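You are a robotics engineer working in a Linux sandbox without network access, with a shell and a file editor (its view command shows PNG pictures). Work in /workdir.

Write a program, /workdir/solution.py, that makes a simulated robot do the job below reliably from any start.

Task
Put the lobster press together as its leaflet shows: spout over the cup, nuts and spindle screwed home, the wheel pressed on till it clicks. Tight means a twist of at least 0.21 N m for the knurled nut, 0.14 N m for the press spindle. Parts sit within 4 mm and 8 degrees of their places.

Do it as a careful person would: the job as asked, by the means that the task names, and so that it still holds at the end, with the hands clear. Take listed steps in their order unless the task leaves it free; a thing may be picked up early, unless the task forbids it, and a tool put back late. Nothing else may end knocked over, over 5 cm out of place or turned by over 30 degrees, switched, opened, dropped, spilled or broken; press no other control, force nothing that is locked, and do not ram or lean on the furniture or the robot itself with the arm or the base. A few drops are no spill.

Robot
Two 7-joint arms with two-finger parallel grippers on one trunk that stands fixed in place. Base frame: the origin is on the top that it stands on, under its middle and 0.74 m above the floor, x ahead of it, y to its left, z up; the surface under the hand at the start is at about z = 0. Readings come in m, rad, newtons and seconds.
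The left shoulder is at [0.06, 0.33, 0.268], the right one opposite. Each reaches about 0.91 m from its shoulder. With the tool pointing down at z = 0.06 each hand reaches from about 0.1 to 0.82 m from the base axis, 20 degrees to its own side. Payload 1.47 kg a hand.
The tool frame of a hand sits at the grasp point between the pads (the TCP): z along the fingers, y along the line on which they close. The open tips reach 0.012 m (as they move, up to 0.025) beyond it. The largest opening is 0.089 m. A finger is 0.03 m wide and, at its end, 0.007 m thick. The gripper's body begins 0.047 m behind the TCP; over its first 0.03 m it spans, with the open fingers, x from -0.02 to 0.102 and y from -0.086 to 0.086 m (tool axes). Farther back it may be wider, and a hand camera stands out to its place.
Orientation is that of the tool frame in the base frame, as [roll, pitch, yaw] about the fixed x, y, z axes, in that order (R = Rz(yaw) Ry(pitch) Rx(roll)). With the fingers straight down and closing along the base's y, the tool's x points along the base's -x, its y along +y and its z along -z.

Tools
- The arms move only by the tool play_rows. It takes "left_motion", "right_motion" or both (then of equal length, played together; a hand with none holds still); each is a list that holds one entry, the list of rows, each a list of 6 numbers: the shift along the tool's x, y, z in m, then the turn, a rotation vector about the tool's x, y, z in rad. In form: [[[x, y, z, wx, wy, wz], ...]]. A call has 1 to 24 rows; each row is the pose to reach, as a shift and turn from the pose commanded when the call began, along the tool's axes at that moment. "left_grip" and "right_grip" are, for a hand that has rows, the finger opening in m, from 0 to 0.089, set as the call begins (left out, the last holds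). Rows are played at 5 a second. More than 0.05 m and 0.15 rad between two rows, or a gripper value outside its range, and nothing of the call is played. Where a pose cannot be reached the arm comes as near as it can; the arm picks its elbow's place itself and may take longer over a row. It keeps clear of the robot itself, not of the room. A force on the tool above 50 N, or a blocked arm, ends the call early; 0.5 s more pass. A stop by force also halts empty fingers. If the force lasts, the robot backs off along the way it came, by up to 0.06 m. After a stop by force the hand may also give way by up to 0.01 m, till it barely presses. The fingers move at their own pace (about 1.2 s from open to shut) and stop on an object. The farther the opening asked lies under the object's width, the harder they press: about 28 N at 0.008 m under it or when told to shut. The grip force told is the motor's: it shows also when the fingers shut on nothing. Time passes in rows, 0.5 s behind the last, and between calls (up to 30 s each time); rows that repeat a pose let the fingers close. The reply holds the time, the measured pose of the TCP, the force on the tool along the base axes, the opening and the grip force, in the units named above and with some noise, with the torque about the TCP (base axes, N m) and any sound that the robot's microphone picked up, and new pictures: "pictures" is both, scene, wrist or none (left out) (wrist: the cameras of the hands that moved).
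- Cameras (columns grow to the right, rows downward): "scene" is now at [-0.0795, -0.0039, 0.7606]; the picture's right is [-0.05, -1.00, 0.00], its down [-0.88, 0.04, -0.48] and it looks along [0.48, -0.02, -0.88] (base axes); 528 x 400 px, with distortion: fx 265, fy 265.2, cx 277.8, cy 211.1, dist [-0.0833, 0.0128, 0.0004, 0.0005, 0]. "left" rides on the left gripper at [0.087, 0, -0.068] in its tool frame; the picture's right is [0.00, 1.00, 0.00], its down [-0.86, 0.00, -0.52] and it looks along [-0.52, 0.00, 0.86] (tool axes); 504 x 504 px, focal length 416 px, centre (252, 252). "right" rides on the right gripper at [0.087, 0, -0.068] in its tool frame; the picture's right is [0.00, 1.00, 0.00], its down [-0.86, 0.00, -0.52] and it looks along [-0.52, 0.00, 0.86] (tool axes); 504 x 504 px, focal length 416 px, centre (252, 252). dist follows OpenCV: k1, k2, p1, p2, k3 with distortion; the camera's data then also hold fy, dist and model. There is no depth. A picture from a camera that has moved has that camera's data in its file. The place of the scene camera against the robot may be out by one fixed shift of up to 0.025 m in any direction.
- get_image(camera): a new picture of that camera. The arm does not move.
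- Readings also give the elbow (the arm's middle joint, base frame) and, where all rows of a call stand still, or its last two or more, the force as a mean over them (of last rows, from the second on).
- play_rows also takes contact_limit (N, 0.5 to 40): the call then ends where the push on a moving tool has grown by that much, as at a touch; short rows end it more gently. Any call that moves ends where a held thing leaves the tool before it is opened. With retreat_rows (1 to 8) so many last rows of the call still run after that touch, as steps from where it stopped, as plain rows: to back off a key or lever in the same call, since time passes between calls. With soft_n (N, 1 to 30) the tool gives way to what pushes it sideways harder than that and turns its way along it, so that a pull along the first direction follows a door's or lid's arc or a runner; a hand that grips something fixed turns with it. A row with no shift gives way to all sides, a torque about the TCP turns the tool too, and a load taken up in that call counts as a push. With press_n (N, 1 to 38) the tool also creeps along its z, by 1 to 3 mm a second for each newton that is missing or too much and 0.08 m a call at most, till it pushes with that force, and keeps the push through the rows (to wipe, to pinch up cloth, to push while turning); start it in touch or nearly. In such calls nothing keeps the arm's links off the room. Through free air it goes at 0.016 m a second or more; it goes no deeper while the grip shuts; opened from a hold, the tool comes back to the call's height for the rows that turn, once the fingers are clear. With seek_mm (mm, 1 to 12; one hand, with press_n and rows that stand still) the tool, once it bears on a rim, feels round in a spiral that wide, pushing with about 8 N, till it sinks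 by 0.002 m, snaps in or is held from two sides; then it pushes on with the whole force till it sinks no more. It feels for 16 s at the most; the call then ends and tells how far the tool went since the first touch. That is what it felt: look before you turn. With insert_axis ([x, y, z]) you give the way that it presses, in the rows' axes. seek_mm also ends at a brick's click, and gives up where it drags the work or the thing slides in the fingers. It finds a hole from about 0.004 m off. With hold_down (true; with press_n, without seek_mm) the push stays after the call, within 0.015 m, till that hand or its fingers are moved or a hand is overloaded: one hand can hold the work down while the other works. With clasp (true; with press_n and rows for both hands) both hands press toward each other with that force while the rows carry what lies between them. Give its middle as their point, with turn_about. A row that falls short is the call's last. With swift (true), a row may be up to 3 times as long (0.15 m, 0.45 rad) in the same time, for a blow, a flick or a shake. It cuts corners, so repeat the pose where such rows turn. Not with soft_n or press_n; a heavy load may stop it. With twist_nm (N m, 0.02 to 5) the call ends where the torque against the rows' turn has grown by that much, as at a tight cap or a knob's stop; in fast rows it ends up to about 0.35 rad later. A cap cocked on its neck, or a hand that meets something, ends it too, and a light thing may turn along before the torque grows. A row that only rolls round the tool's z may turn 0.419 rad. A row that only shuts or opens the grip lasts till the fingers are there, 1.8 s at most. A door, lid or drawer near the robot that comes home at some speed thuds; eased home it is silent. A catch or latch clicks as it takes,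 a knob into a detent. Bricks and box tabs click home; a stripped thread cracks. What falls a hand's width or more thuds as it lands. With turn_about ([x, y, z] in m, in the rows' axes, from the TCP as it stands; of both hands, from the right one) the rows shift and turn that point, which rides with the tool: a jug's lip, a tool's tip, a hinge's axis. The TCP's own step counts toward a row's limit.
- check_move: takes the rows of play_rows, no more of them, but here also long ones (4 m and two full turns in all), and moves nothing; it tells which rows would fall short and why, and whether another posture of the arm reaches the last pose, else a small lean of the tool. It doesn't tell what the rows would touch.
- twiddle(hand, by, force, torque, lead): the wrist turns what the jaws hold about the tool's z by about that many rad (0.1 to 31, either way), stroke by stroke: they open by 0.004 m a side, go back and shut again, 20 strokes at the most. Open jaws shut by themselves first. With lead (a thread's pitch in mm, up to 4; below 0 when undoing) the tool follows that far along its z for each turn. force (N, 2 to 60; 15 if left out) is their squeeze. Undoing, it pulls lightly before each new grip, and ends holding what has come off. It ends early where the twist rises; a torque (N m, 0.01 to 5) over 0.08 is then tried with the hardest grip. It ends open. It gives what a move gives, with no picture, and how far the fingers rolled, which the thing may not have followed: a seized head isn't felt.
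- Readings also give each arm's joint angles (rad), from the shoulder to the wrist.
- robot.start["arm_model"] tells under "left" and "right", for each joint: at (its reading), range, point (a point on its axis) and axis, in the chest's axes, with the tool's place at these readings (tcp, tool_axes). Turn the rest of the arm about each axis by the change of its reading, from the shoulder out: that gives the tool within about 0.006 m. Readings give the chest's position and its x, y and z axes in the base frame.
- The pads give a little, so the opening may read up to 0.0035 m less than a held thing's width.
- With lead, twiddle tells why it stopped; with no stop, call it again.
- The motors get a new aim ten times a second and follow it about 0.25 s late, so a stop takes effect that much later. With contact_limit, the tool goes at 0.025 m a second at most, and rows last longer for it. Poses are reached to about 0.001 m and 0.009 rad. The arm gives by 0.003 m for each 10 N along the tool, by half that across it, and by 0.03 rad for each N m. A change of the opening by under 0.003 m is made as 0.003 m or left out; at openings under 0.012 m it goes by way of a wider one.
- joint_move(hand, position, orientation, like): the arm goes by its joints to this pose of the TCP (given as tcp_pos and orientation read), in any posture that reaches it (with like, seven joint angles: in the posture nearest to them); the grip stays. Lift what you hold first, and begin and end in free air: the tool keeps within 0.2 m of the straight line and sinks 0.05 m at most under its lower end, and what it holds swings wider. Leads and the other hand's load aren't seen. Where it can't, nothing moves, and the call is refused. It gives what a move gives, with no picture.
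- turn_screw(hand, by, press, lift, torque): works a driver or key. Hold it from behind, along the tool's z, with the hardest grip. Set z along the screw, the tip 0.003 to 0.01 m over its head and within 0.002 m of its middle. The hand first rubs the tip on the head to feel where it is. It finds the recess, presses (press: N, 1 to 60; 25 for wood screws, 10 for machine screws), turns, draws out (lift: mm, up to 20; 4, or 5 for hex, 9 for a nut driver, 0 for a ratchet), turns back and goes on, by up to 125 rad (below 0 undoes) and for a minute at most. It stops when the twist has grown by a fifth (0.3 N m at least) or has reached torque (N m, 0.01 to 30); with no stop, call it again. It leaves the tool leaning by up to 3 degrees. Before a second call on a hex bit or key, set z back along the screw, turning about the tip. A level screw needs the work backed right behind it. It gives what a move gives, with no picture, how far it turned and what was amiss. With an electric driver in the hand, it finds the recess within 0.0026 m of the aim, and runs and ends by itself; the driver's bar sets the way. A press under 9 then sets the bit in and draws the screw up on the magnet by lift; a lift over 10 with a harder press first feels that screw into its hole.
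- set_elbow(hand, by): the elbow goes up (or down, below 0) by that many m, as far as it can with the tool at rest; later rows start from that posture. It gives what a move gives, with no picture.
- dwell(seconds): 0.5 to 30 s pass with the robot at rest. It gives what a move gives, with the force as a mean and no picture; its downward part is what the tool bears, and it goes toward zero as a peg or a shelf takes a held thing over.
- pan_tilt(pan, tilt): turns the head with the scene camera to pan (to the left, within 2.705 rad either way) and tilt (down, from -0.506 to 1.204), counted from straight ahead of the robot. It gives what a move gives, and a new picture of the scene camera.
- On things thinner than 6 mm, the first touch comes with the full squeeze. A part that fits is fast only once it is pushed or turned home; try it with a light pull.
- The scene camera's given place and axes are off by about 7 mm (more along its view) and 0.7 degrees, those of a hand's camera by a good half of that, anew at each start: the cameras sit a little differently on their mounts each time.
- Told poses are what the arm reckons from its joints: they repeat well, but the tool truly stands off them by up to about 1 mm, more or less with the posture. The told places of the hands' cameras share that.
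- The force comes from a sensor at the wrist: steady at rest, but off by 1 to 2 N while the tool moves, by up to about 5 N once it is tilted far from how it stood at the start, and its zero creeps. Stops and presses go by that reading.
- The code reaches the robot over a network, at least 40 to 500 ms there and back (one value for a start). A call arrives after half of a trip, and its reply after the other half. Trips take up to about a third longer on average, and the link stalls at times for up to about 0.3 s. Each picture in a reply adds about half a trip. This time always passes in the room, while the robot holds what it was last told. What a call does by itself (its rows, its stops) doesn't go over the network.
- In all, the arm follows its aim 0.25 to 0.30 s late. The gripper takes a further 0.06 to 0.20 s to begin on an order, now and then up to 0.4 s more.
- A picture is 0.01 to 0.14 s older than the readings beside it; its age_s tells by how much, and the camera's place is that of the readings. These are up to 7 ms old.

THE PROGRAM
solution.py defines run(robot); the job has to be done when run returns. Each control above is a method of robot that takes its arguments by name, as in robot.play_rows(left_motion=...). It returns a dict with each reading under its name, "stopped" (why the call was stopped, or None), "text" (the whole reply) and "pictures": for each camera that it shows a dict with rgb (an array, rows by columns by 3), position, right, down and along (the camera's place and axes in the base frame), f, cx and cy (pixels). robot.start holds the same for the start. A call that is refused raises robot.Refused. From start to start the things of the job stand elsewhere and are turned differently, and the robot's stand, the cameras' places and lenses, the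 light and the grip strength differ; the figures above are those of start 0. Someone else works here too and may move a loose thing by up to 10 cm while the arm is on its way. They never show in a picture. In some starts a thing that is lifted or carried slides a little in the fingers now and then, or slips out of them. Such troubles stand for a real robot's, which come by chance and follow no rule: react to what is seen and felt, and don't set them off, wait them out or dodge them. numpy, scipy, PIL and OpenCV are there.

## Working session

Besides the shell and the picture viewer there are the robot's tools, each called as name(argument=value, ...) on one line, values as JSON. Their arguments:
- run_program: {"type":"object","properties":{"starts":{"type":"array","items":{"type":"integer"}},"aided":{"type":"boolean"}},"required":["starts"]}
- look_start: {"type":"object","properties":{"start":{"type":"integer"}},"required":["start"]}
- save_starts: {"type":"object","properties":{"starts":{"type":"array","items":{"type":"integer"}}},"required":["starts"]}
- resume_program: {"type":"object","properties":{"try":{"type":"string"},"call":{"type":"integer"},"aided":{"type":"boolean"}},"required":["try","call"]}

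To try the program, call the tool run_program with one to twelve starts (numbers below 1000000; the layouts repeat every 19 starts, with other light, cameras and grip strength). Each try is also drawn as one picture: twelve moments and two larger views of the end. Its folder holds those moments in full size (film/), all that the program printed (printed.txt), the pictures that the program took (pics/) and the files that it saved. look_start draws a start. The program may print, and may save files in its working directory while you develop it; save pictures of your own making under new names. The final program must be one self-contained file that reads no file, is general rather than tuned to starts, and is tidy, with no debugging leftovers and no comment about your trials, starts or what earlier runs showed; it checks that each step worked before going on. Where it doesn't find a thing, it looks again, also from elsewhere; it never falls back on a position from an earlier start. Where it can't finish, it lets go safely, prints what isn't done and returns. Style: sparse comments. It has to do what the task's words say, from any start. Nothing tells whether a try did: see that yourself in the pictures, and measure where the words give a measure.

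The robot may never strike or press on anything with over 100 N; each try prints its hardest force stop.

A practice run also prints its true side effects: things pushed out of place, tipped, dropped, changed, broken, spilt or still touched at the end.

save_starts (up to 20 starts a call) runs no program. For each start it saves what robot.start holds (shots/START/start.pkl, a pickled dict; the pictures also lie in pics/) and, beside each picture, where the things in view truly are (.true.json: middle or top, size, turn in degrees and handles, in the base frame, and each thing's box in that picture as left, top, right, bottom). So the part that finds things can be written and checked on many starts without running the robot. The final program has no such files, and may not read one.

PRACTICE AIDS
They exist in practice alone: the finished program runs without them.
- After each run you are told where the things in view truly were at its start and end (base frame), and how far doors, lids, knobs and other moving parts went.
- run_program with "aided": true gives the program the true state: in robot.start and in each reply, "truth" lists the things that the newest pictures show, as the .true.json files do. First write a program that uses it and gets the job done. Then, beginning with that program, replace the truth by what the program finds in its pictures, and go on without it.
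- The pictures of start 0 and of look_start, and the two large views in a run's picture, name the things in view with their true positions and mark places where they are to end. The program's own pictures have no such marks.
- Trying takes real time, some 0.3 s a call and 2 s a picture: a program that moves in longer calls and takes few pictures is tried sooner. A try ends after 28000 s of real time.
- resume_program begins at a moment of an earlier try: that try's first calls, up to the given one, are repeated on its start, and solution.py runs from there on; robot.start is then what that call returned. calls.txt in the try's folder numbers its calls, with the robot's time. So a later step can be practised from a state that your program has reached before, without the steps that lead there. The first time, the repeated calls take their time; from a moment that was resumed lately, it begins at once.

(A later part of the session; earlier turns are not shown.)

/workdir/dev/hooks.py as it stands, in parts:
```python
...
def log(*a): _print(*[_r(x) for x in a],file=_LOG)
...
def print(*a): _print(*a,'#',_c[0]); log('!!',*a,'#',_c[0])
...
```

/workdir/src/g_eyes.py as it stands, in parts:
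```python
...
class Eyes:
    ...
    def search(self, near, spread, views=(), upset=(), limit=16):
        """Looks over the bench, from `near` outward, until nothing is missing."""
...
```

run_program(starts=[1,2,4,5,8,9,12,13,15,16], aided=true)

```text
start 1: the program ran to its end; ended at 1314 s after 369 calls; force stops 0; side effects: none; picture: runs/021_start1/film.png
truly, at the start (base frame, m): juice pot middle [0.37, 0.354, 0.033], turned 92.0 degrees; strainer basket middle [0.345, 0.499, 0.041], turned 14.0 degrees; press ram middle [0.221, 0.169, 0.049], turned -122.0 degrees; sauce cup middle [0.144, 0.012, 0.016], turned 171.0 degrees; column foot middle [0.225, 0.074, 0.009], turned -71.0 degrees; fluted column middle [0.446, -0.078, 0.058], turned -90.0 degrees; column foot middle [0.212, -0.089, 0.009], turned 171.0 degrees; fluted column middle [0.446, -0.138, 0.058], turned -90.0 degrees; press bridge middle [0.19, -0.243, 0.009], turned -93.0 degrees; knurled nut middle [0.357, -0.193, 0.021], turned -101.0 degrees; knurled nut middle [0.328, -0.036, 0.018], turned 100.0 degrees; press spindle middle [0.529, -0.265, 0.013], turned -147.0 degrees; hand wheel middle [0.367, -0.348, 0.014], turned -155.0 degrees; lobster press leaflet middle [0.62, 0.104, 0.133], turned -90.0 degrees; parts board middle [0.366, -0.158, 0.019], turned -90.0 degrees
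truly, at the end (base frame, m): juice pot middle [0.37, 0.104, 0.053], turned -91.0 degrees; strainer basket middle [0.386, 0.104, 0.065], turned 13.0 degrees; press ram middle [0.386, 0.105, 0.077], turned -94.0 degrees; sauce cup middle [0.304, 0.103, 0.036], turned -179.0 degrees; column foot middle [0.386, 0.185, 0.029], turned -116.0 degrees; fluted column middle [0.386, 0.184, 0.088], turned -81.0 degrees; column foot middle [0.387, 0.024, 0.029], turned -64.0 degrees; fluted column middle [0.386, 0.024, 0.088], turned -90.0 degrees; press bridge middle [0.387, 0.104, 0.147], turned 90.0 degrees; knurled nut middle [0.386, 0.184, 0.168], turned -125.0 degrees; knurled nut middle [0.386, 0.024, 0.168], turned 75.0 degrees; press spindle middle [0.387, 0.104, 0.157], turned -102.0 degrees; hand wheel middle [0.387, 0.104, 0.185], turned -150.0 degrees
The ram: is no longer where it was. # 97
The bridge: no clear way for the arm. # 208
The bridge: no clear way for the arm. # 210
The nut: can't be grasped where it seems to be. # 266
The press is put together. # 369

start 2: the program ran to its end; ended at 1406 s after 410 calls; force stops 0; side effects: none; picture: runs/021_start2/film.png
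truly, at the start (base frame, m): juice pot middle [0.419, 0.02, 0.033], turned -164.0 degrees; strainer basket middle [0.285, 0.235, 0.041], turned -96.0 degrees; press ram middle [0.217, -0.044, 0.049], turned 152.0 degrees; sauce cup middle [0.099, 0.031, 0.016], turned 161.0 degrees; column foot middle [0.468, -0.321, 0.009], turned -98.0 degrees; fluted column middle [0.446, -0.378, 0.058], turned -90.0 degrees; column foot middle [0.187, -0.168, 0.009], turned 0.0 degrees; fluted column middle [0.446, -0.438, 0.058], turned -90.0 degrees; knurled nut middle [0.47, -0.263, 0.013], turned 177.0 degrees; knurled nut middle [0.313, -0.612, 0.013], turned 172.0 degrees; hand wheel middle [0.483, -0.536, 0.02], turned 165.0 degrees; lobster press leaflet middle [0.611, -0.247, 0.133], turned -90.0 degrees; parts board middle [0.366, -0.458, 0.019], turned -90.0 degrees
truly, at the end (base frame, m): juice pot middle [0.372, -0.196, 0.053], turned -89.0 degrees; strainer basket middle [0.386, -0.196, 0.065], turned -106.0 degrees; press ram middle [0.386, -0.196, 0.077], turned 152.0 degrees; sauce cup middle [0.304, -0.197, 0.036], turned 160.0 degrees; column foot middle [0.385, -0.276, 0.029], turned 2.0 degrees; fluted column middle [0.387, -0.276, 0.088], turned -91.0 degrees; column foot middle [0.386, -0.115, 0.029], turned 0.0 degrees; fluted column middle [0.386, -0.116, 0.088], turned -88.0 degrees; press bridge middle [0.386, -0.195, 0.147], turned -90.0 degrees; knurled nut middle [0.386, -0.276, 0.168], turned 154.0 degrees; knurled nut middle [0.386, -0.116, 0.168], turned 150.0 degrees; press spindle middle [0.386, -0.195, 0.157], turned -28.0 degrees; hand wheel middle [0.386, -0.195, 0.185], turned 149.0 degrees; parts board middle [0.366, -0.458,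 0.019], turned -90.0 degrees; spinach layer middle [0.314, 0.54, 0.013], turned -90.0 degrees
The cup: no clear way for the arm. # 69
The foot: no clear way for the arm. # 170
The nut: can't be grasped where it seems to be. # 307
The nut: can't be grasped where it seems to be. # 311
The nut: can't be grasped where it seems to be. # 315
The press is put together. # 410

start 4: the program ran to its end; ended at 1167 s after 355 calls; force stops 0; side effects: none; picture: runs/021_start4/film.png
truly, at the start (base frame, m): juice pot middle [0.351, 0.14, 0.033], turned 13.0 degrees; strainer basket middle [0.499, 0.331, 0.041], turned 79.0 degrees; press ram middle [0.19, -0.07, 0.049], turned -10.0 degrees; sauce cup middle [0.118, 0.195, 0.016], turned 47.0 degrees; column foot middle [0.203, -0.187, 0.009], turned 35.0 degrees; fluted column middle [0.446, -0.228, 0.058], turned -90.0 degrees; column foot middle [0.14, -0.208, 0.009], turned -113.0 degrees; fluted column middle [0.446, -0.288, 0.058], turned -90.0 degrees; press bridge middle [0.28, -0.308, 0.017], turned -90.0 degrees; knurled nut middle [0.393, -0.178, 0.013], turned -76.0 degrees; knurled nut middle [0.289, -0.457, 0.013], turned 94.0 degrees; press spindle middle [0.388, -0.228, 0.038], turned -90.0 degrees; hand wheel middle [0.418, -0.363, 0.022], turned -90.0 degrees; lobster press leaflet middle [0.596, -0.016, 0.133], turned -89.0 degrees; parts board middle [0.366, -0.308, 0.019], turned -90.0 degrees
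truly, at the end (base frame, m): juice pot middle [0.371, -0.046, 0.053], turned -90.0 degrees; strainer basket middle [0.386, -0.046, 0.065], turned 92.0 degrees; press ram middle [0.386, -0.046, 0.077], turned -8.0 degrees; sauce cup middle [0.304, -0.046, 0.036], turned 46.0 degrees; column foot middle [0.385, 0.034, 0.029], turned 36.0 degrees; fluted column middle [0.386, 0.034, 0.088], turned -70.0 degrees; column foot middle [0.387, -0.127, 0.029], turned 47.0 degrees; fluted column middle [0.386, -0.126, 0.088], turned -90.0 degrees; press bridge middle [0.386, -0.046, 0.147], turned -90.0 degrees; knurled nut middle [0.386, -0.126, 0.168], turned -97.0 degrees; knurled nut middle [0.386, 0.034, 0.168], turned 75.0 degrees; press spindle middle [0.386, -0.046, 0.157], turned -87.0 degrees; hand wheel middle [0.386, -0.046, 0.185], turned -90.0 degrees; parts board middle [0.366, -0.308, 0.019], turned -90.0 degrees
The pot: is no longer where it was. # 50
The pot: the basket had to be set down elsewhere first. # 70
The pot: can't be grasped where it seems to be. # 70
The press is put together. # 355

start 5: the program ran to its end; ended at 14 s after 2 calls; force stops 0; side effects: none; picture: runs/021_start5/film.png
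truly, at the start (base frame, m): juice pot middle [0.429, -0.01, 0.033], turned -72.0 degrees; strainer basket middle [0.348, 0.153, 0.041], turned 45.0 degrees; press ram middle [0.231, -0.111, 0.049], turned -124.0 degrees; sauce cup middle [0.175, -0.019, 0.016], turned 162.0 degrees; column foot middle [0.454, -0.343, 0.013], turned 122.0 degrees; fluted column middle [0.461, -0.393, 0.058], turned -93.0 degrees; column foot middle [0.26, -0.656, 0.009], turned -148.0 degrees; fluted column middle [0.458, -0.453, 0.058], turned -93.0 degrees; press bridge middle [0.166, -0.518, 0.009], turned -92.0 degrees; knurled nut middle [0.213, -0.322, 0.013], turned 156.0 degrees; knurled nut middle [0.299, -0.503, 0.021], turned -53.0 degrees; press spindle middle [0.224, -0.202, 0.029], turned 144.0 degrees; hand wheel middle [0.49, -0.577, 0.02], turned -115.0 degrees; lobster press leaflet middle [0.621, -0.156, 0.133], turned -90.0 degrees; parts board middle [0.377, -0.469, 0.019], turned -93.0 degrees
truly, at the end (base frame, m): juice pot middle [0.429, -0.01, 0.033], turned -72.0 degrees; strainer basket middle [0.348, 0.153, 0.041], turned 45.0 degrees; press ram middle [0.231, -0.111, 0.049], turned -124.0 degrees; sauce cup middle [0.175, -0.019, 0.016], turned 162.0 degrees; column foot middle [0.454, -0.343, 0.013], turned 122.0 degrees; fluted column middle [0.461, -0.393, 0.058], turned -93.0 degrees; column foot middle [0.26, -0.656, 0.009], turned -148.0 degrees; fluted column middle [0.458, -0.453, 0.058], turned -93.0 degrees; press bridge middle [0.166, -0.518, 0.009], turned -92.0 degrees; knurled nut middle [0.213, -0.322, 0.013], turned 156.0 degrees; knurled nut middle [0.299, -0.503, 0.021], turned -53.0 degrees; press spindle middle [0.224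, -0.202, 0.029], turned 144.0 degrees; hand wheel middle [0.49, -0.577, 0.02], turned -115.0 degrees; spinach layer middle [0.314, 0.54, 0.013], turned -90.0 degrees; parts board middle [0.377, -0.469, 0.019], turned -93.0 degrees
Giving up: no clear way for the arm. # 0
Not done: cup, pot, basket, ram, foot, foot, column, column, bridge, nut, nut, spindle, wheel. # 2

start 8: the program ran to its end; ended at 561 s after 147 calls; force stops 0; side effects: none; picture: runs/021_start8/film.png
truly, at the start (base frame, m): juice pot middle [0.348, 0.274, 0.033], turned 18.0 degrees; strainer basket middle [0.352, 0.436, 0.041], turned -67.0 degrees; press ram middle [0.218, 0.399, 0.049], turned 106.0 degrees; sauce cup middle [0.126, 0.214, 0.016], turned 148.0 degrees; column foot middle [0.121, -0.095, 0.009], turned 87.0 degrees; fluted column middle [0.396, -0.078, 0.058], turned -90.0 degrees; column foot middle [0.321, -0.021, 0.009], turned -77.0 degrees; fluted column middle [0.396, -0.138, 0.058], turned -90.0 degrees; press bridge middle [0.164, -0.252, 0.009], turned -75.0 degrees; knurled nut middle [0.132, 0.049, 0.013], turned 166.0 degrees; knurled nut middle [0.278, -0.329, 0.013], turned -172.0 degrees; press spindle middle [0.188, 0.074, 0.029], turned -27.0 degrees; hand wheel middle [0.393, -0.234, 0.022], turned 112.0 degrees; lobster press leaflet middle [0.557, 0.073, 0.133], turned -89.0 degrees; parts board middle [0.316, -0.158, 0.019], turned -90.0 degrees
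truly, at the end (base frame, m): juice pot middle [0.492, -0.32, 0.033], turned 93.0 degrees; strainer basket middle [0.352, 0.436, 0.041], turned -67.0 degrees; press ram middle [0.15, 0.3, 0.025], turned 154.0 degrees; sauce cup middle [0.194, 0.277, 0.016], turned 139.0 degrees; column foot middle [0.121, -0.095, 0.009], turned 87.0 degrees; fluted column middle [0.27, -0.14, 0.058], turned -84.0 degrees; column foot middle [0.321, -0.021, 0.009], turned -77.0 degrees; fluted column middle [0.396, -0.138, 0.058], turned -90.0 degrees; press bridge middle [0.164, -0.252, 0.009], turned -75.0 degrees; knurled nut middle [0.53, -0.22, 0.013], turned 145.0 degrees; knurled nut middle [0.278, -0.329, 0.013], turned -172.0 degrees; press spindle middle [0.188, 0.074, 0.029], turned -27.0 degrees; hand wheel middle [0.393, -0.234, 0.022], turned 112.0 degrees
The cup: is no longer where it was. # 64
The cup: slipped out of the fingers. # 85
The cup: no clear way for the arm. # 94
The cup: the pot had to be set down elsewhere first. # 113
The cup: can't be grasped where it seems to be. # 113
The cup: no clear way for the arm. # 128
The cup: can't be grasped where it seems to be. # 128
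The cup: no clear way for the arm. # 133
The cup: can't be grasped where it seems to be. # 133
The cup: no clear way for the arm. # 138
The cup: can't be grasped where it seems to be. # 138
The cup: no clear way for the arm. # 143
Giving up: the cup could not be put in place. # 143
Not done: cup, pot, basket, ram, foot, foot, column, column, bridge, nut, nut, spindle, wheel. # 147

start 9: the program ran to its end; ended at 581 s after 236 calls; force stops 0; side effects: press bridge is still touched; picture: runs/021_start9/film.png
truly, at the start (base frame, m): juice pot middle [0.372, 0.355, 0.033], turned -131.0 degrees; strainer basket middle [0.233, 0.303, 0.041], turned 0.0 degrees; press ram middle [0.062, 0.111, 0.049], turned 147.0 degrees; sauce cup middle [0.225, 0.215, 0.016], turned -134.0 degrees; fluted column middle [0.346, -0.128, 0.058], turned -90.0 degrees; column foot middle [0.364, -0.021, 0.009], turned -105.0 degrees; fluted column middle [0.346, -0.188, 0.058], turned -90.0 degrees; press bridge middle [0.186, -0.185, 0.017], turned -69.0 degrees; knurled nut middle [0.152, 0.07, 0.013], turned 91.0 degrees; knurled nut middle [0.102, -0.112, 0.013], turned 58.0 degrees; press spindle middle [0.047, -0.22, 0.029], turned 160.0 degrees; hand wheel middle [0.495, -0.302, 0.014], turned 106.0 degrees; lobster press leaflet middle [0.521, 0.013, 0.133], turned -92.0 degrees; parts board middle [0.266, -0.208, 0.019], turned -90.0 degrees
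truly, at the end (base frame, m): juice pot middle [0.272, 0.054, 0.053], turned -90.0 degrees; strainer basket middle [0.287, 0.054, 0.065], turned 19.0 degrees; press ram middle [0.286, 0.055, 0.077], turned 147.0 degrees; sauce cup middle [0.204, 0.054, 0.036], turned -75.0 degrees; column foot middle [0.287, 0.134, 0.029], turned -12.0 degrees; column foot middle [0.287, -0.026, 0.029], turned 164.0 degrees; fluted column middle [0.287, -0.026, 0.088], turned -90.0 degrees; press bridge middle [0.186, -0.185, 0.058], turned -69.0 degrees; knurled nut middle [0.152, 0.07, 0.013], turned 91.0 degrees; knurled nut middle [0.102, -0.112, 0.013], turned 58.0 degrees; press spindle middle [0.047, -0.22, 0.029], turned 160.0 degrees; hand wheel middle [0.495, -0.302, 0.014], turned 106.0 degrees; parts board middle [0.266, -0.208, 0.019], turned -90.0 degrees; lobster press leaflet middle [0.521, 0.013, 0.133], turned -92.0 degrees
The ram: no clear way for the arm. # 91
The foot: the foot had to be set down elsewhere first. # 152
The foot: is no longer where it was. # 159
The bridge: no clear way for the arm. # 224
The bridge: no clear way for the arm. # 236
The bridge: no clear way for the arm. # 236
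The bridge: no clear way for the arm. # 236
The bridge: no clear way for the arm. # 236
The bridge: no clear way for the arm. # 236
The bridge: no clear way for the arm. # 236
The bridge: no clear way for the arm. # 236
The bridge: no clear way for the arm. # 236
The bridge: no clear way for the arm. # 236
The bridge: no clear way for the arm. # 236
The bridge: no clear way for the arm. # 236
Giving up: the bridge could not be put in place. # 236
Not done: bridge, nut, nut, spindle, wheel. # 236

start 12: the program ran to its end; ended at 671 s after 191 calls; force stops 0; side effects: press column is still touched; picture: runs/021_start12/film.png
truly, at the start (base frame, m): juice pot middle [0.281, 0.189, 0.033], turned 90.0 degrees; strainer basket middle [0.403, 0.323, 0.041], turned -60.0 degrees; press ram middle [0.201, 0.344, 0.049], turned -96.0 degrees; sauce cup middle [0.06, 0.182, 0.016], turned -81.0 degrees; column foot middle [0.269, -0.309, 0.017], turned 3.0 degrees; fluted column middle [0.335, -0.17, 0.058], turned -90.0 degrees; column foot middle [0.25, -0.45, 0.009], turned 104.0 degrees; fluted column middle [0.335, -0.23, 0.058], turned -90.0 degrees; press bridge middle [0.169, -0.25, 0.017], turned -90.0 degrees; knurled nut middle [0.226, -0.22, 0.021], turned -138.0 degrees; knurled nut middle [0.058, -0.215, 0.013], turned 136.0 degrees; press spindle middle [0.392, -0.005, 0.029], turned 153.0 degrees; hand wheel middle [0.375, -0.332, 0.02], turned 71.0 degrees; lobster press leaflet middle [0.529, -0.028, 0.133], turned -89.0 degrees; parts board middle [0.255, -0.25, 0.019], turned -90.0 degrees
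truly, at the end (base frame, m): juice pot middle [0.271, 0.004, 0.053], turned -88.0 degrees; strainer basket middle [0.286, 0.003, 0.065], turned -61.0 degrees; press ram middle [0.286, 0.003, 0.077], turned -107.0 degrees; sauce cup middle [0.205, 0.004, 0.036], turned -21.0 degrees; column foot middle [0.286, 0.084, 0.029], turned 134.0 degrees; fluted column middle [0.328, -0.075, 0.288], turned -120.0 degrees; column foot middle [0.286, -0.075, 0.029], turned -36.0 degrees; fluted column middle [0.335, -0.23, 0.058], turned -90.0 degrees; press bridge middle [0.169, -0.25, 0.017], turned -90.0 degrees; knurled nut middle [0.226, -0.22, 0.021], turned -138.0 degrees; knurled nut middle [0.058, -0.215, 0.013], turned 136.0 degrees; press spindle middle [0.392, -0.005, 0.029], turned 153.0 degrees; hand wheel middle [0.375, -0.332, 0.02], turned 71.0 degrees; lobster press leaflet middle [0.529, -0.028, 0.133], turned -89.0 degrees; parts board middle [0.255, -0.25, 0.019], turned -90.0 degrees
The cup: no clear way for the arm. # 25
The cup: no clear way for the arm. # 27
The cup: the arm fell short. # 29
The cup: no clear way for the arm. # 31
The cup: no clear way for the arm. # 39
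The column: no clear way for the arm. # 178
The column: no clear way for the arm. # 179
The column: no clear way for the arm. # 180
The column: no clear way for the arm. # 181
The column: no clear way for the arm. # 182
The column: no clear way for the arm. # 183
The column: no clear way for the arm. # 184
The column: no clear way for the arm. # 185
The column: no clear way for the arm. # 186
The column: no clear way for the arm. # 187
The column: no clear way for the arm. # 188
The column: no clear way for the arm. # 189
Giving up: the column could not be put in place. # 189
Not done: column, column, bridge, nut, nut, spindle, wheel. # 191

start 13: the program ran to its end; ended at 1231 s after 350 calls; force stops 0; side effects: none; picture: runs/021_start13/film.png
truly, at the start (base frame, m): juice pot middle [0.452, 0.333, 0.033], turned 3.0 degrees; press ram middle [0.179, 0.101, 0.049], turned 26.0 degrees; sauce cup middle [0.352, 0.331, 0.016], turned 131.0 degrees; column foot middle [0.641, -0.192, 0.009], turned -103.0 degrees; fluted column middle [0.446, -0.078, 0.058], turned -90.0 degrees; column foot middle [0.164, 0.009, 0.009], turned -22.0 degrees; fluted column middle [0.446, -0.138, 0.058], turned -90.0 degrees; press bridge middle [0.33, -0.328, 0.009], turned -14.0 degrees; knurled nut middle [0.354, -0.019, 0.013], turned 19.0 degrees; knurled nut middle [0.156, -0.101, 0.013], turned -73.0 degrees; press spindle middle [0.456, 0.126, 0.029], turned -15.0 degrees; hand wheel middle [0.418, -0.213, 0.022], turned -90.0 degrees; parts board middle [0.366, -0.158, 0.019], turned -90.0 degrees; lobster press leaflet middle [0.62, 0.102, 0.133], turned -91.0 degrees
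truly, at the end (base frame, m): juice pot middle [0.371, 0.104, 0.053], turned -91.0 degrees; strainer basket middle [0.387, 0.105, 0.065], turned 110.0 degrees; press ram middle [0.387, 0.105, 0.077], turned 26.0 degrees; sauce cup middle [0.304, 0.105, 0.036], turned 142.0 degrees; column foot middle [0.386, 0.025, 0.029], turned -104.0 degrees; fluted column middle [0.386, 0.185, 0.088], turned -90.0 degrees; column foot middle [0.386, 0.184, 0.029], turned 89.0 degrees; fluted column middle [0.387, 0.024, 0.088], turned -91.0 degrees; press bridge middle [0.387, 0.105, 0.147], turned -90.0 degrees; knurled nut middle [0.386, 0.024, 0.168], turned -2.0 degrees; knurled nut middle [0.386, 0.184, 0.168], turned -95.0 degrees; press spindle middle [0.387, 0.105, 0.157], turned 28.0 degrees; hand wheel middle [0.387, 0.105, 0.185], turned -91.0 degrees
The press is put together. # 350

start 15: the program ran to its end; ended at 1310 s after 376 calls; force stops 0; side effects: none; picture: runs/021_start15/film.png
truly, at the start (base frame, m): juice pot middle [0.416, 0.292, 0.033], turned -87.0 degrees; strainer basket middle [0.474, 0.476, 0.041], turned -45.0 degrees; press ram middle [0.177, 0.261, 0.049], turned 169.0 degrees; sauce cup middle [0.239, 0.034, 0.016], turned -20.0 degrees; column foot middle [0.304, -0.059, 0.017], turned -95.0 degrees; fluted column middle [0.446, -0.078, 0.058], turned -90.0 degrees; column foot middle [0.359, -0.333, 0.009], turned 167.0 degrees; fluted column middle [0.446, -0.138, 0.058], turned -90.0 degrees; press bridge middle [0.253, -0.203, 0.017], turned -72.0 degrees; knurled nut middle [0.484, -0.021, 0.013], turned -131.0 degrees; knurled nut middle [0.37, -0.19, 0.021], turned -137.0 degrees; press spindle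 middle [0.121, -0.018, 0.029], turned -171.0 degrees; hand wheel middle [0.475, -0.245, 0.022], turned -174.0 degrees; parts board middle [0.366, -0.158, 0.019], turned -90.0 degrees; lobster press leaflet middle [0.627, 0.13, 0.133], turned -89.0 degrees
truly, at the end (base frame, m): juice pot middle [0.371, 0.104, 0.053], turned -89.0 degrees; strainer basket middle [0.386, 0.103, 0.065], turned -64.0 degrees; press ram middle [0.386, 0.103, 0.077], turned -161.0 degrees; sauce cup middle [0.305, 0.104, 0.036], turned -19.0 degrees; column foot middle [0.386, 0.185, 0.029], turned -135.0 degrees; fluted column middle [0.386, 0.184, 0.088], turned -85.0 degrees; column foot middle [0.386, 0.024, 0.029], turned 76.0 degrees; fluted column middle [0.387, 0.024, 0.088], turned -90.0 degrees; press bridge middle [0.387, 0.104, 0.147], turned -90.0 degrees; knurled nut middle [0.386, 0.184, 0.168], turned -154.0 degrees; knurled nut middle [0.386, 0.024, 0.168], turned -157.0 degrees; press spindle middle [0.387, 0.104, 0.157], turned 142.0 degrees; hand wheel middle [0.387, 0.104, 0.185], turned -150.0 degrees
The basket: is no longer where it was. # 69
The column: lies otherwise than it seemed. # 180
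The bridge: lies otherwise than it seemed. # 204
The bridge: lies otherwise than it seemed. # 209
The bridge: lies otherwise than it seemed. # 211
The bridge: lies otherwise than it seemed. # 216
The bridge: lies otherwise than it seemed. # 218
The press is put together. # 376

start 16: the program ran to its end; ended at 1416 s after 402 calls; force stops 0; side effects: none; picture: runs/021_start16/film.png
truly, at the start (base frame, m): juice pot middle [0.365, 0.155, 0.033], turned -70.0 degrees; strainer basket middle [0.292, 0.348, 0.041], turned -56.0 degrees; press ram middle [0.226, 0.108, 0.049], turned -165.0 degrees; sauce cup middle [0.076, 0.111, 0.016], turned -125.0 degrees; column foot middle [0.416, -0.032, 0.009], turned -5.0 degrees; fluted column middle [0.419, -0.278, 0.058], turned -89.0 degrees; column foot middle [0.445, -0.38, 0.017], turned -96.0 degrees; fluted column middle [0.42, -0.338, 0.058], turned -89.0 degrees; press bridge middle [0.179, -0.42, 0.014], turned 6.0 degrees; knurled nut middle [0.329, -0.181, 0.013], turned 24.0 degrees; knurled nut middle [0.267, -0.197, 0.013], turned -111.0 degrees; press spindle middle [0.497, -0.279, 0.029], turned 100.0 degrees; hand wheel middle [0.082, -0.176, 0.014], turned 83.0 degrees; parts board middle [0.34, -0.359, 0.019], turned -89.0 degrees; lobster press leaflet middle [0.573, -0.031, 0.133], turned -90.0 degrees
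truly, at the end (base frame, m): juice pot middle [0.322, -0.046, 0.053], turned -91.0 degrees; strainer basket middle [0.336, -0.046, 0.065], turned -47.0 degrees; press ram middle [0.335, -0.046, 0.077], turned -165.0 degrees; sauce cup middle [0.255, -0.046, 0.036], turned -174.0 degrees; column foot middle [0.336, -0.126, 0.029], turned 46.0 degrees; fluted column middle [0.336, -0.125, 0.088], turned -90.0 degrees; press bridge middle [0.336, -0.045, 0.147], turned 90.0 degrees; knurled nut middle [0.336, -0.126, 0.168], turned 3.0 degrees; knurled nut middle [0.336, 0.034, 0.168], turned -123.0 degrees; hand wheel middle [0.082, -0.176, 0.014], turned 83.0 degrees; parts board middle [0.34, -0.359, 0.019], turned -89.0 degrees
The cup: no clear way for the arm. # 30
The foot: slipped out of the fingers. # 141
The spindle: slipped out of the fingers. # 338
The wheel: no clear way for the arm. # 379
The wheel: no clear way for the arm. # 381
The wheel: the arm fell short. # 384
The wheel: play_rows was refused (row 1 steps farther than a row can; nothing moved). # 386
The wheel: play_rows was refused (row 1 steps farther than a row can; nothing moved). # 388
The wheel: play_rows was refused (row 1 steps farther than a row can; nothing moved). # 390
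The wheel: the arm fell short. # 391
The wheel: play_rows was refused (row 1 steps farther than a row can; nothing moved). # 393
The wheel: the arm fell short. # 394
The wheel: play_rows was refused (row 1 steps farther than a row can; nothing moved). # 396
The wheel: play_rows was refused (row 1 steps farther than a row can; nothing moved). # 398
The wheel: play_rows was refused (row 1 steps farther than a row can; nothing moved). # 400
Giving up: the wheel could not be put in place. # 400
Not done: wheel. # 402
```

```bash
cd /workdir; cat > tmp/l1.py <<'E'
import sys,re,glob,numpy as np
for d in sorted(glob.glob(f'runs/{sys.argv[1]}_*')):
    cur='';L=open(d+'/log.txt').read().split('\n')
    for i,l in enumerate(L):
        if l.startswith('=='): cur=l[:40]
        m=re.search(r'TRUE-before (\[.*?\]) TRUE-est (\[.*?\]) tilt true (\S+) est (\S+)',l)
        if m:
            b,e=np.array(eval(m[1])),np.array(eval(m[2]))
            if np.abs(b).max()>1.8 or np.abs(e).max()>1.5 or abs(float(m[3])-float(m[4]))>1.6: print(d[-7:],cur,b.round(1),e.round(1),m[3],m[4],'\n      ',L[i-2].strip()[7:],'\n      ',L[i-1].strip()[7:])
E
python tmp/l1.py 021
```

```text
_start1 == pot left cost 0.882 lean 0.0 True # 5 [-2.1 -2.3  0.3] [-1.8 -2.   0. ] 0 0.2 
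       [-0.3026, -0.3446, 0.3013] [4.8, 1.8, 0.2] 0.695 31.08 17 
       [-0.2368, -0.4165, 0.2061] [7.9, 1.3, 1.9] 0.72 34.129 17
_start1 == spindle right cost 2.44 lean 1.0 True [-0.9  0.2  0.4] [ 0.8  0.3 -2.8] 1 2.5 
       [-0.2395, 0.0236, 0.3734] [-0.2604, -0.0281, -0.3986] 0.6 14.393 66 
       [-1.7, -0.0, 3.2] [1.5, 37.2, 2.4] 0.66 18.681 66
start12 == pot right cost 0.804 lean 0.0 True #  [0.1 1.3 0.3] [-0.2  1.7 -0.3] 0 0.0 
       [0.2614, -0.3602, 0.5892] [6.8, 3.3, -0.1] 0.71 33.163 16 
       [0.3493, -0.4473, 0.5728] [11.1, 3.1, -0.0] 0.752 38.384 16
start13 == pot left cost 0.545 lean 0.0 True # 5 [-1.8 -2.   0.3] [-0.8 -1.6 -0.1] 1 0.6 
       [-1.0, -0.4, 0.4] [5.5, 1.3, 0.5] 0.714 32.888 20 
       [-1.0, -0.4, 0.3] [8.6, 0.7, 0.6] 0.746 37.044 20
start15 == cup right cost 0.458 lean 0.0 True #  [-0.4 -0.4 -1.6] [-0.5 -0.3 -2.3] 0 0.6 
       [0.1066, -0.0148, 0.6732] [1.1, -4.0, -0.0] 0.687 34.103 14 
       [-0.1831, -0.0115, 0.875] [5.3, -15.1, 0.2] 0.731 41.434 14
start15 == pot left cost 0.242 lean 0.0 True # 4 [-0.7 -0.9  1. ] [-0.6 -1.8  0.6] 0 0.4 
       [-0.0104, 0.8274, 0.4247] [-3.6, -0.4, 0.0] 0.747 35.983 18 
       [0.0778, 0.9703, 0.3282] [-7.0, -1.4, 0.2] 0.781 39.962 18
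start15 == foot left cost 3.202 lean 0.8 True #  [-0.  -0.2  0.2] [-0.4 -0.1 -1. ] 0 1.9 
       [0.3229, -0.0467, 0.658] [-0.0059, 0.501, -0.0149] 0.665 32.496 34 
       [0.4, -0.1, 1.2] [-0.4, 33.5, 0.3] 0.783 50.258 34
start15 == column right cost 0.232 lean 0.0 True [-0.5  0.3 -0.8] [-0.6  0.4 -1.7] 0 0.3 
       [0.1384, -0.0529, 0.8879] [0.3, 1.1, 0.0] 0.88 62.159 42 
       [-0.1, -0.1, 1.2] [0.5, 4.5, 0.1] 0.888 64.249 42
start15 == nut right cost 0.571 lean 0.0 True #  [-0.3  0.1 -0.1] [ 1.2  0.1 -1.9] 0 0.7 
       [-0.7791, -0.0055, 0.9273] [0.2021, -0.3442, -0.0224] 0.622 11.857 67 
       [-1.5, -0.0, 1.8] [1.3, -13.4, 0.0] 0.709 17.457 67
start15 == wheel right cost 0.319 lean 0.0 True  [-0.2  0.2 -2.2] [ 0.1  0.2 -2.4] 0 0.2 
       [-0.3228, 0.005, 0.1842] [-1.3, 0.5, 0.7] 0.701 65.78 77 
       [-0.3216, -0.0472, 0.1371] [-4.1, 2.2, 5.6] 0.719 70.578 77
start16 == pot left cost 0.236 lean 0.0 True # 5 [-1.6  1.1  0.1] [-1.3  2.  -0. ] 0 0.3 
       [-0.2913, -0.8632, 0.0856] [4.3, 2.0, 0.1] 0.72 32.519 17 
       [-0.2548, -0.9642, 0.1142] [6.7, 2.4, -0.0] 0.748 35.769 17
start16 == foot right cost 3.244 lean 0.8 True # [ 0.5 -0.4 -0.5] [ 0.4 -0.5  0.2] 0 1.9 
       [0.1701, 0.0286, -0.2158] [0.2291, -0.6746, -0.2158] 0.711 26.31 29 
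       [0.09, 0.0649, -0.6432] [1.7, -29.7, -1.5] 0.794 45.519 29
start16 == foot right cost 3.963 lean 0.6 True # [-1.  -0.4  0.7] [-0.9 -0.4  0.2] 180 0.2 
       [-0.1165, -0.0869, 0.5343] [-0.6542, -0.5189, 0.4748] 0.67 31.956 37 
       [-0.4564, -0.0856, 0.8819] [-3.7, -3.4, 2.8] 0.685 34.059 37
start16 == bridge right cost 2.467 lean 0.6 True [2.1 0.3 3.5] [0.2 0.3 0. ] 1 1.5 
       [1.2, -0.1, 1.3] [-1.0, 3.1, -1.5] 0.228 -29.123 49 
       [1.8, -0.0, 3.4] [-0.0, -19.9, -1.8] 0.717 38.594 49
_start2 == pot right cost 0.25 lean 0.0 True # 9 [-0.8 -1.2  0.1] [-1.1 -2.1  0.2] 0 0.5 
       [0.2947, 0.864, -0.0095] [-2.1, 1.3, 0.1] 0.803 45.039 26 
       [0.3158, 0.9328, -0.0128] [-3.1, 1.5, 0.2] 0.822 47.418 26
_start2 == ram left cost 0.369 lean 0.0 True # 1 [-1.2  0.8  1. ] [-1.6  1.   1.4] 0 0.3 
       [0.4, -0.1434, -0.3891] [0.8, -1.0, -0.0] 0.759 63.846 34 
       [0.5438, -0.1541, -0.5297] [0.7, -3.6, -0.0] 0.76 63.756 34
_start4 == cup right cost 1.82 lean 0.35 True #  [-0.2 -0.2 -1.3] [-0.1 -0.1 -1.6] 2 2.0 
       [-0.5, -0.1, 1.7] [-0.7, -2.6, 0.1] 0.591 17.555 13 
       [-0.0789, -0.104, 0.397] [-3.5, -31.1, 0.8] 0.686 28.64 13
_start4 == basket left cost 0.407 lean 0.0 True  [-1.  -0.6  3.2] [-0.7 -0.6  0.2] 1 0.5 
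       [0.1, 0.0, 1.6] [0.0, -6.1, -0.0] 0.547 21.838 30 
       [-0.2, 0.0, 3.0] [0.4528, 0.0365, -0.0782] 0.769 73.962 30
_start4 == ram left cost 0.217 lean 0.0 True # 1 [-0.4 -0.1  2.6] [-1.  -0.4  0.3] 0 0.4 
       [0.6, 0.2, 2.3] [1.9, -4.4, 0.0] 0.779 68.263 34 
       [0.7, 0.3, 2.1] [4.0, -7.9, 0.1] 0.793 71.335 34
_start4 == foot right cost 3.704 lean 0.8 True # [ 0.5 -0.4 -1.4] [ 0.5 -0.2 -1.6] 1 1.3 
       [-0.353, -0.1117, 0.3147] [0.4, 3.6, -0.5] 0.592 21.705 42 
       [-0.0269, -0.1459, 0.1783] [1.6, 24.5, -1.8] 0.693 36.474 42
_start4 == spindle right cost 0.379 lean 0.0 Tru [-0.1  0.1 -1.8] [ 0.4 -0.1 -1.9] 0 0.2 
       [-0.4163, 0.1334, 0.1041] [-0.3, 1.5, 0.0] 0.762 35.08 68 
       [-0.8513, 0.1539, 0.7103] [-1.1, 15.2, 0.1] 0.792 39.417 68
_start8 == early column left 0.195 [0.27, -0.14, [ 0.4 -0.2 -0.2] [ 0.7 -0.2 -1.6] 0 0.4 
       [-0.3, 0.1, 1.5] [-0.1, -1.8, -0.0] 0.86 60.467 12 
       [-0.5, 0.0, 1.6] [0.0, -2.3, -0.1] 0.867 61.893 12
_start8 == cup right cost 0.719 lean 0.0 False # [-1.9  1.6 -0.3] [-1.5  1.4 -0.4] 0 0.3 
       [-0.3296, 0.244, 0.112] [-5.2, 2.5, -0.1] 0.635 23.697 27 
       [-0.3004, 0.2892, 0.0745] [-8.3, 2.4, 0.6] 0.673 27.685 27
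_start9 == pot left cost 0.397 lean 0.0 True # 4 [ 0.2  1.4 -0.5] [-0.4  2.  -0.6] 0 0.4 
       [0.4603, -0.5293, 0.1206] [7.7, 4.3, -0.2] 0.671 26.34 17 
       [0.5647, -0.6186, 0.1032] [11.7, 4.4, -0.8] 0.721 32.096 17
```

```bash
cd /workdir; grep -v "confirm\|inhand\|TRUE" runs/021_start13/log.txt | tail -42 | cut -c1-230; echo; sed -n '1,200p' runs/021_start8/log.txt | cut -c1-250
```

```text
  call 201 joint_move t 486.2 None None
    gripped # 209 t 503.2 [-0.5, 0.1, -0.2] [1.0, -3.0, 5.0] F [0.7, -1.0, 0.0] gap 30.0 []
    entered # 217 t 517.6 [0.1, -0.4, 19.7] [1.0, 5.0, -1.0] F [0.3, -0.3, -2.7] gap 30.0 []
    slid # 219 t 520.8 [0.6, -0.3, 0.4] [1.0, 1.0, -3.0] F [0.4, -0.4, -2.8] gap 30.0 ['stopped in row 5']
   inspect [0.3786, 0.1449, 0.1128] 0.004 0.753 0.854 49
== nut left cost 0.216 lean 0.0 True # 222
    gripped # 231 t 547.7 [-0.2, 0.2, 0.4] [-2.0, 5.0, -5.0] F [-0.2, 0.0, 0.9] gap 28.8 []
    entered # 238 t 559.9 [0.1, 0.2, -0.5] [-1.0, -3.0, 0.0] F [-0.1, 0.2, 1.0] gap 28.8 ['stopped in row 6']
   inspect [0.7268, 0.5356, -0.3357] 0.001 0.747 1.0 53
    twiddle # 245 t 620.9 [-0.2, 0.6, 5.5] [22.0, -0.0, -2447.0] F [0.0, 0.2, 0.5] gap 44.4 ['fingers rolled: 14.992', 'strokes: 6']
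    twiddle # 247 t 683.3 [0.1, -0.3, 2.1] [5.0, 11.0, -1749.0] F [-0.2, 0.6, 0.3] gap 44.0 ['fingers rolled: 14.992', 'strokes: 7']
    twiddle # 249 t 723.2 [-0.1, -0.0, -0.7] [4.0, 4.0, -2743.0] F [-0.1, 0.2, 0.3] gap 43.5 ['fingers rolled: 7.645', 'strokes: 5', 'stopped: the twist at the wrist rose to the torque asked for']
    twiddle # 253 t 739.0 [0.2, 0.6, 0.2] [-1.0, 4.0, -2741.0] F [-0.3, 0.5, 0.3] gap 42.8 ['fingers rolled: 0.0', 'strokes: 2', 'stopped: the twist at the wrist rose to the torque asked for']
   inspect [-0.3762, -0.2184, -0.0107] 0.001 0.716 1.0 54
== nut left cost 3.12 lean 0.6 True # 255
    gripped # 262 t 757.4 [0.4, -0.6, 0.7] [1.0, -5.0, -4.0] F [-1.0, 0.7, 2.1] gap 28.4 []
    entered # 268 t 767.0 [0.1, -0.4, -1.1] [2.0, -3.0, -2.0] F [0.0, -1.1, 3.9] gap 28.4 []
   inspect [-0.0068, -0.7991, -0.2472] 0.001 0.656 1.0 58
    twiddle # 277 t 840.9 [-0.1, -0.2, 6.4] [2.0, -21.0, 697.0] F [-0.3, 0.4, 0.3] gap 43.5 ['fingers rolled: 14.992', 'strokes: 7']
    twiddle # 279 t 895.5 [-0.1, 0.2, 2.0] [2.0, -6.0, -1731.0] F [-0.1, 0.5, 0.4] gap 42.4 ['fingers rolled: 14.992', 'strokes: 6']
    twiddle # 283 t 945.7 [-0.1, 0.4, 0.5] [1.0, 2.0, 731.0] F [-0.1, 0.4, 0.5] gap 42.8 ['fingers rolled: 7.627', 'strokes: 5', 'stopped: the twist at the wrist rose to the torque asked for']
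    twiddle # 285 t 959.2 [-0.1, 0.3, 0.3] [2.0, 1.0, 716.0] F [-0.2, 0.6, 0.2] gap 42.8 ['fingers rolled: 0.017', 'strokes: 2', 'stopped: the twist at the wrist rose to the torque asked for']
   inspect [0.3521, -0.2254, -0.0168] 0.002 0.746 1.0 59
== spindle left cost 3.022 lean 0.35 True # 287
    gripped # 294 t 978.6 [-0.3, -0.2, 0.3] [-0.0, 1.0, 2.0] F [0.1, 0.8, 0.4] gap 27.6 []
    entered # 301 t 990.6 [0.3, 0.2, 9.1] [4.0, 1.0, -1.0] F [-0.3, 0.9, -0.5] gap 27.6 []
    slid # 303 t 993.5 [0.6, 0.3, 0.8] [4.0, 1.0, -1.0] F [-0.2, 0.8, 0.6] gap 27.6 ['stopped in row 5']
   inspect [0.8913, 0.7985, 0.6064] 0.001 0.718 0.851 63
    twiddle # 310 t 1055.2 [0.9, 0.9, 6.1] [-18.0, 8.0, -2430.0] F [0.2, 0.3, 0.4] gap 41.6 ['fingers rolled: 14.992', 'strokes: 6']
    twiddle # 314 t 1112.0 [1.0, 0.6, 3.2] [-9.0, -5.0, 1404.0] F [-0.4, 0.8, 0.7] gap 41.6 ['fingers rolled: 14.992', 'strokes: 6']
    twiddle # 317 t 1161.0 [0.8, 0.5, 0.7] [-8.0, 5.0, -2127.0] F [-0.4, 0.5, 0.5] gap 41.6 ['fingers rolled: 7.627', 'strokes: 5', 'stopped: the twist at the wrist rose to the torque asked for']
    twiddle # 321 t 1176.6 [0.2, 0.6, 1.7] [-0.0, 4.0, -2202.0] F [-0.2, 0.5, 0.2] gap 41.6 ['fingers rolled: 0.017', 'strokes: 2', 'stopped: the twist at the wrist rose to the torque asked for']
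   inspect [0.9434, 0.2213, 0.1969] 0.002 0.724 0.951 64
== wheel right cost 0.331 lean 0.0 True # 323
    gripped # 331 t 1194.9 [-0.3, 0.2, -0.1] [-1.0, -0.0, 1.0] F [0.6, -0.2, -0.3] gap 23.9 []
    entered # 337 t 1206.2 [-0.0, 0.1, 4.2] [1.0, -2.0, -4.0] F [0.0, -0.4, -1.2] gap 23.9 []
    slid # 338 t 1208.2 [0.4, 0.6, 0.5] [1.0, -2.0, -4.0] F [0.3, -0.6, 0.6] gap 23.9 ['stopped in row 5']
   inspect [0.6042, 0.8, 0.2895] 0.005 0.805 1.0 68
    press 20 # 347 t 1222.1 [0.2, 0.2, 0.4] [-3.0, 0.0, -4.0] F [-3.1, -7.4, 19.7] gap 0.0 []
  call 348 play_rows t 1224.8 None snap
    press 30 # 348 t 1224.8 [0.1, 0.1, -0.3] [-4.0, -2.0, -4.0] F [-6.0, -14.5, 29.7] gap 0.0 ['heard: snap']
!! The press is put together. # 350

  call 16 joint_move t 72.2 None None
  search views 7 9 cpu 45.332 t 94.9 [('pot', [347.0, 276.4, 32.6], 0.0, 0.607), ('column', [395.2, -77.6, 56.6], 0.001, 0.722), ('spindle', [187.2, 74.7, 41.0], 3.058, 0.563), ('foot', [319.8, -20.2, 8.0], 0.0, 0.795), ('nut', [130.8, 49.7, 11.5], 0
== early column left 0.195 [0.27, -0.14, 0.008] # 24
   confirm [0.4, -0.5, 1.0] 0.807 0.001 1.0 10
   confirm [0.0401, 0.2035, -0.1797] 0.825 0.003 1.0 11
    gripped # 31 t 115.1 [0.3, -0.0, 0.1] [-2.0, -1.0, -6.0] F [-0.4, -0.3, 0.0] gap 22.1 []
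   inhand [-0.3, 0.1, 1.5] [-0.1, -1.8, -0.0] 0.86 60.467 12
   inhand [-0.5, 0.0, 1.6] [0.0, -2.3, -0.1] 0.867 61.893 12
   TRUE-before [0.3803, -0.1939, -0.1593] TRUE-est [0.7, -0.2, -1.6] tilt true 0 est 0.4
== early nut right 0.516 [0.53, -0.22, 0.0] # 39
   confirm [0.8955, -0.4697, 0.4872] 0.772 0.0 1.0 13
   confirm [0.1389, 0.1257, -0.0196] 0.709 0.0 1.0 14
    gripped # 47 t 155.9 [0.0, 0.0, 0.1] [4.0, -5.0, 5.0] F [0.1, 0.0, 0.3] gap 28.8 []
   inhand [-0.4222, 0.043, -0.1334] [0.1863, -0.2938, -0.0138] 0.579 9.695 15
   inhand [-1.6, 0.1, 1.2] [1.2, -20.4, 0.0] 0.583 10.033 15
   TRUE-before [-0.5, 1.1, -1.1] TRUE-est [-0.1, 1.0, -1.0] tilt true 0 est 0.4
== cup right cost 1.894 lean 0.35 True # 58
   confirm [0.9, -1.4, 0.1] 0.666 0.001 1.0 16
   confirm [0.0867, -0.0683, 0.1798] 0.378 0.001 1.0 17
!! The cup: is no longer where it was. # 64
  search views 18 20 cpu 3.827 t 215.9 [('cup', [187.2, 280.4, 16.3], 3.039, 0.603)] missing []
== cup left cost 1.798 lean 0.6 False # 72
   confirm [-1.4, -0.8, -0.6] 0.805 0.002 0.454 21
   confirm [0.2893, 0.0901, 0.2494] 0.775 0.002 0.639 22
    gripped # 83 t 271.1 [-0.5, 0.0, 0.5] [7.0, 1.0, 1.0] F [0.1, -0.2, 0.1] gap 27.6 []
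  call 85 play_rows t 275.2 stopped in row 6 (left hand): the held thing left the tool; the commanded pose is now the measured one thud
!! The cup: slipped out of the fingers. # 85
  call 89 joint_move t 285.9 None None
  call 91 right hand out of reach, approached as far as the arm can: row 1 (row 1: the arm would meet the other arm; short by 0.007 m and 0.0 rad)
  search views 23 24 cpu 5.352 t 292.9 [('ram', [148.7, 299.4, 24.6], 1.816, 0.654)] missing []
== cup right cost 5.861 lean 1.0 False # 92
!! The cup: no clear way for the arm. # 94
== cup right cost 0.719 lean 0.0 False # 94
   confirm [-0.0082, 0.216, -0.0208] 0.686 0.001 1.0 25
   confirm [0.0089, -0.3192, 0.0711] 0.629 0.001 0.899 26
    gripped # 101 t 335.3 [-0.3, -0.0, 0.3] [1.0, -1.0, -1.0] F [0.0, 0.0, 0.4] gap 5.5 []
  call 105 joint_move t 350.8 None None
   inhand [-0.3296, 0.244, 0.112] [-5.2, 2.5, -0.1] 0.635 23.697 27
   inhand [-0.3004, 0.2892, 0.0745] [-8.3, 2.4, 0.6] 0.673 27.685 27
   TRUE-before [-1.9, 1.6, -0.3] TRUE-est [-1.5, 1.4, -0.4] tilt true 0 est 0.3
!! The cup: the pot had to be set down elsewhere first. # 113
!! The cup: can't be grasped where it seems to be. # 113
  call 123 right hand out of reach, approached as far as the arm can: row 10 (row 10: the arm would meet the other arm; short by 0.017 m and 0.0 rad)
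  call 124 right hand out of reach, approached as far as the arm can: row 10 (row 10: the arm would meet the other arm; short by 0.022 m and 0.0 rad)
  search views 28 30 cpu 21.674 t 438.1 [('cup', [192.3, 278.3, 15.6], 3.141, 0.597)] missing []
== cup right cost 5.487 lean 1.0 False # 127
!! The cup: no clear way for the arm. # 128
!! The cup: can't be grasped where it seems to be. # 128
  search views 31 32 cpu 2.615 t 463.5 [('cup', [192.0, 277.4, 15.8], 3.141, 0.632)] missing []
== cup right cost 5.498 lean 1.0 False # 132
!! The cup: no clear way for the arm. # 133
!! The cup: can't be grasped where it seems to be. # 133
  search views 33 34 cpu 2.661 t 487.8 [('cup', [191.5, 278.9, 15.4], 3.142, 0.694)] missing []
== cup right cost 5.578 lean 1.0 False # 137
!! The cup: no clear way for the arm. # 138
!! The cup: can't be grasped where it seems to be. # 138
  search views 35 36 cpu 2.609 t 515.3 [('cup', [193.7, 278.0, 14.5], 0.001, 0.727)] missing []
== cup right cost 1.951 lean 0.0 True # 142
!! The cup: no clear way for the arm. # 143
!! Giving up: the cup could not be put in place. # 143
  call 145 joint_move t 551.6 None None
!! Not done: cup, pot, basket, ram, foot, foot, column, column, bridge, nut, nut, spindle, wheel. # 147
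```

```bash
cd /workdir; tail -32 runs/021_start16/log.txt | cut -c1-250; sed -n '380,392p' runs/021_start16/calls.txt | cut -c1-300; echo; head -22 runs/021_start12/log.txt | cut -c1-250; grep -h "REFUSED\|out of reach" runs/021*/log.txt | sed 's/[0-9.]\+/N/g' | sort | uniq -c
```

```text
  REFUSED 388 play_rows play_rows was refused (row 1 steps farther than a row can; nothing moved)
!! The wheel: play_rows was refused (row 1 steps farther than a row can; nothing moved). # 388
== wheel right cost 2.316 lean 0.6 True # 388
  call 389 left hand out of reach, approached as far as the arm can: row 1 (row 1: the arm would meet the other arm; short by 0.011 m and 0.0 rad)
  REFUSED 390 play_rows play_rows was refused (row 1 steps farther than a row can; nothing moved)
!! The wheel: play_rows was refused (row 1 steps farther than a row can; nothing moved). # 390
== wheel left cost 2.497 lean 0.35 True # 390
  call 391 left hand out of reach, approached as far as the arm can: row 1 (row 1: the arm would meet the other arm; short by 0.011 m and 0.0 rad)
!! The wheel: the arm fell short. # 391
== wheel left cost 2.424 lean 0.8 True # 391
  call 392 left hand out of reach, approached as far as the arm can: row 1 (row 1: the arm would meet the other arm; short by 0.011 m and 0.0 rad)
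  REFUSED 393 play_rows play_rows was refused (row 1 steps farther than a row can; nothing moved)
!! The wheel: play_rows was refused (row 1 steps farther than a row can; nothing moved). # 393
== wheel left cost 2.41 lean 0.8 True # 393
  call 394 left hand out of reach, approached as far as the arm can: row 1 (row 1: the arm would meet the other arm; short by 0.011 m and 0.0 rad)
!! The wheel: the arm fell short. # 394
== wheel right cost 2.766 lean 0.6 True # 394
  call 395 left hand out of reach, approached as far as the arm can: row 1 (row 1: the arm would meet the other arm; short by 0.011 m and 0.0 rad)
  REFUSED 396 play_rows play_rows was refused (row 1 steps farther than a row can; nothing moved)
!! The wheel: play_rows was refused (row 1 steps farther than a row can; nothing moved). # 396
== wheel right cost 2.883 lean 0.35 True # 396
  call 397 left hand out of reach, approached as far as the arm can: row 1 (row 1: the arm would meet the other arm; short by 0.011 m and 0.0 rad)
  REFUSED 398 play_rows play_rows was refused (row 1 steps farther than a row can; nothing moved)
!! The wheel: play_rows was refused (row 1 steps farther than a row can; nothing moved). # 398
== wheel right cost 2.841 lean 0.6 True # 398
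  call 399 left hand out of reach, approached as far as the arm can: row 1 (row 1: the arm would meet the other arm; short by 0.011 m and 0.0 rad)
  REFUSED 400 play_rows play_rows was refused (row 1 steps farther than a row can; nothing moved)
!! The wheel: play_rows was refused (row 1 steps farther than a row can; nothing moved). # 400
!! Giving up: the wheel could not be put in place. # 400
  call 401 left hand out of reach, approached as far as the arm can: row 1 (row 1: the arm would meet the other arm; short by 0.011 m and 0.0 rad)
  REFUSED 402 play_rows play_rows was refused (row 1 steps farther than a row can; nothing moved)
!! Not done: wheel. # 402
380 1351.6 s play_rows
381 1352.8 s play_rows
382 1360.4 s joint_move
383 1366.2 s play_rows
384 1367.2 s play_rows
385 1374.7 s play_rows
386 1381.5 s play_rows
387 1384.6 s play_rows
388 1391.0 s play_rows
389 1397.3 s play_rows
390 1404.9 s play_rows
391 1407.7 s play_rows
392 1410.8 s play_rows

  search views 7 9 cpu 51.34 t 102.4 [('pot', [279.4, 188.3, 32.8], 0.001, 0.682), ('column', [335.0, -170.0, 58.1], 0.001, 0.711), ('spindle', [392.1, -4.5, 28.9], 0.0, 0.784), ('nut', [226.2, -220.5, 20.1], 0.0, 0.812), ('cup', [60.8, 181.3, 15.2],
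== cup right cost 2.129 lean 0.6 True # 23
!! The cup: no clear way for the arm. # 25
== cup right cost 2.203 lean 0.6 True # 25
!! The cup: no clear way for the arm. # 27
== cup right cost 2.304 lean 0.6 True # 27
  call 29 right hand out of reach, approached as far as the arm can: row 15 (row 15: the arm would meet the other arm; short by 0.005 m and 0.0 rad)
!! The cup: the arm fell short. # 29
== cup right cost 2.476 lean 0.35 True # 29
!! The cup: no clear way for the arm. # 31
== cup right cost 2.665 lean 0.35 True # 31
  REFUSED 32 joint_move joint_move was refused (it found no way there; nothing moved)
  REFUSED 33 joint_move joint_move was refused (it found no way there; nothing moved)
  REFUSED 34 joint_move joint_move was refused (it found no way there; nothing moved)
  REFUSED 35 joint_move joint_move was refused (it found no way there; nothing moved)
  REFUSED 36 joint_move joint_move was refused (it found no way there; nothing moved)
  REFUSED 37 joint_move joint_move was refused (it found no way there; nothing moved)
!! The cup: no clear way for the arm. # 39
== cup left cost 2.673 lean 0.6 True # 39
   confirm [-1.3, -0.1, -0.7] 0.737 0.001 1.0 10
   confirm [0.2744, 0.2313, -0.0597] 0.611 0.001 1.0 11
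    gripped # 48 t 220.8 [0.1, 0.0, 0.9] [-3.0, 0.0, -3.0] F [0.2, 0.5, -1.1] gap 41.8 []
      6   REFUSED N joint_move joint_move was refused (it found no way there; nothing moved)
      8   REFUSED N play_rows play_rows was refused (row N steps farther than a row can; nothing moved)
     13   call N left hand out of reach, approached as far as the arm can: row N (row N: the arm would meet the other arm; short by N m and N rad)
      4   call N right hand out of reach, approached as far as the arm can: row N (row N: the arm would meet the other arm; short by N m and N rad)
      1   call N right hand out of reach, approached as far as the arm can: row N (row N: the arm would meet the robot's body; short by N m and N rad)
```

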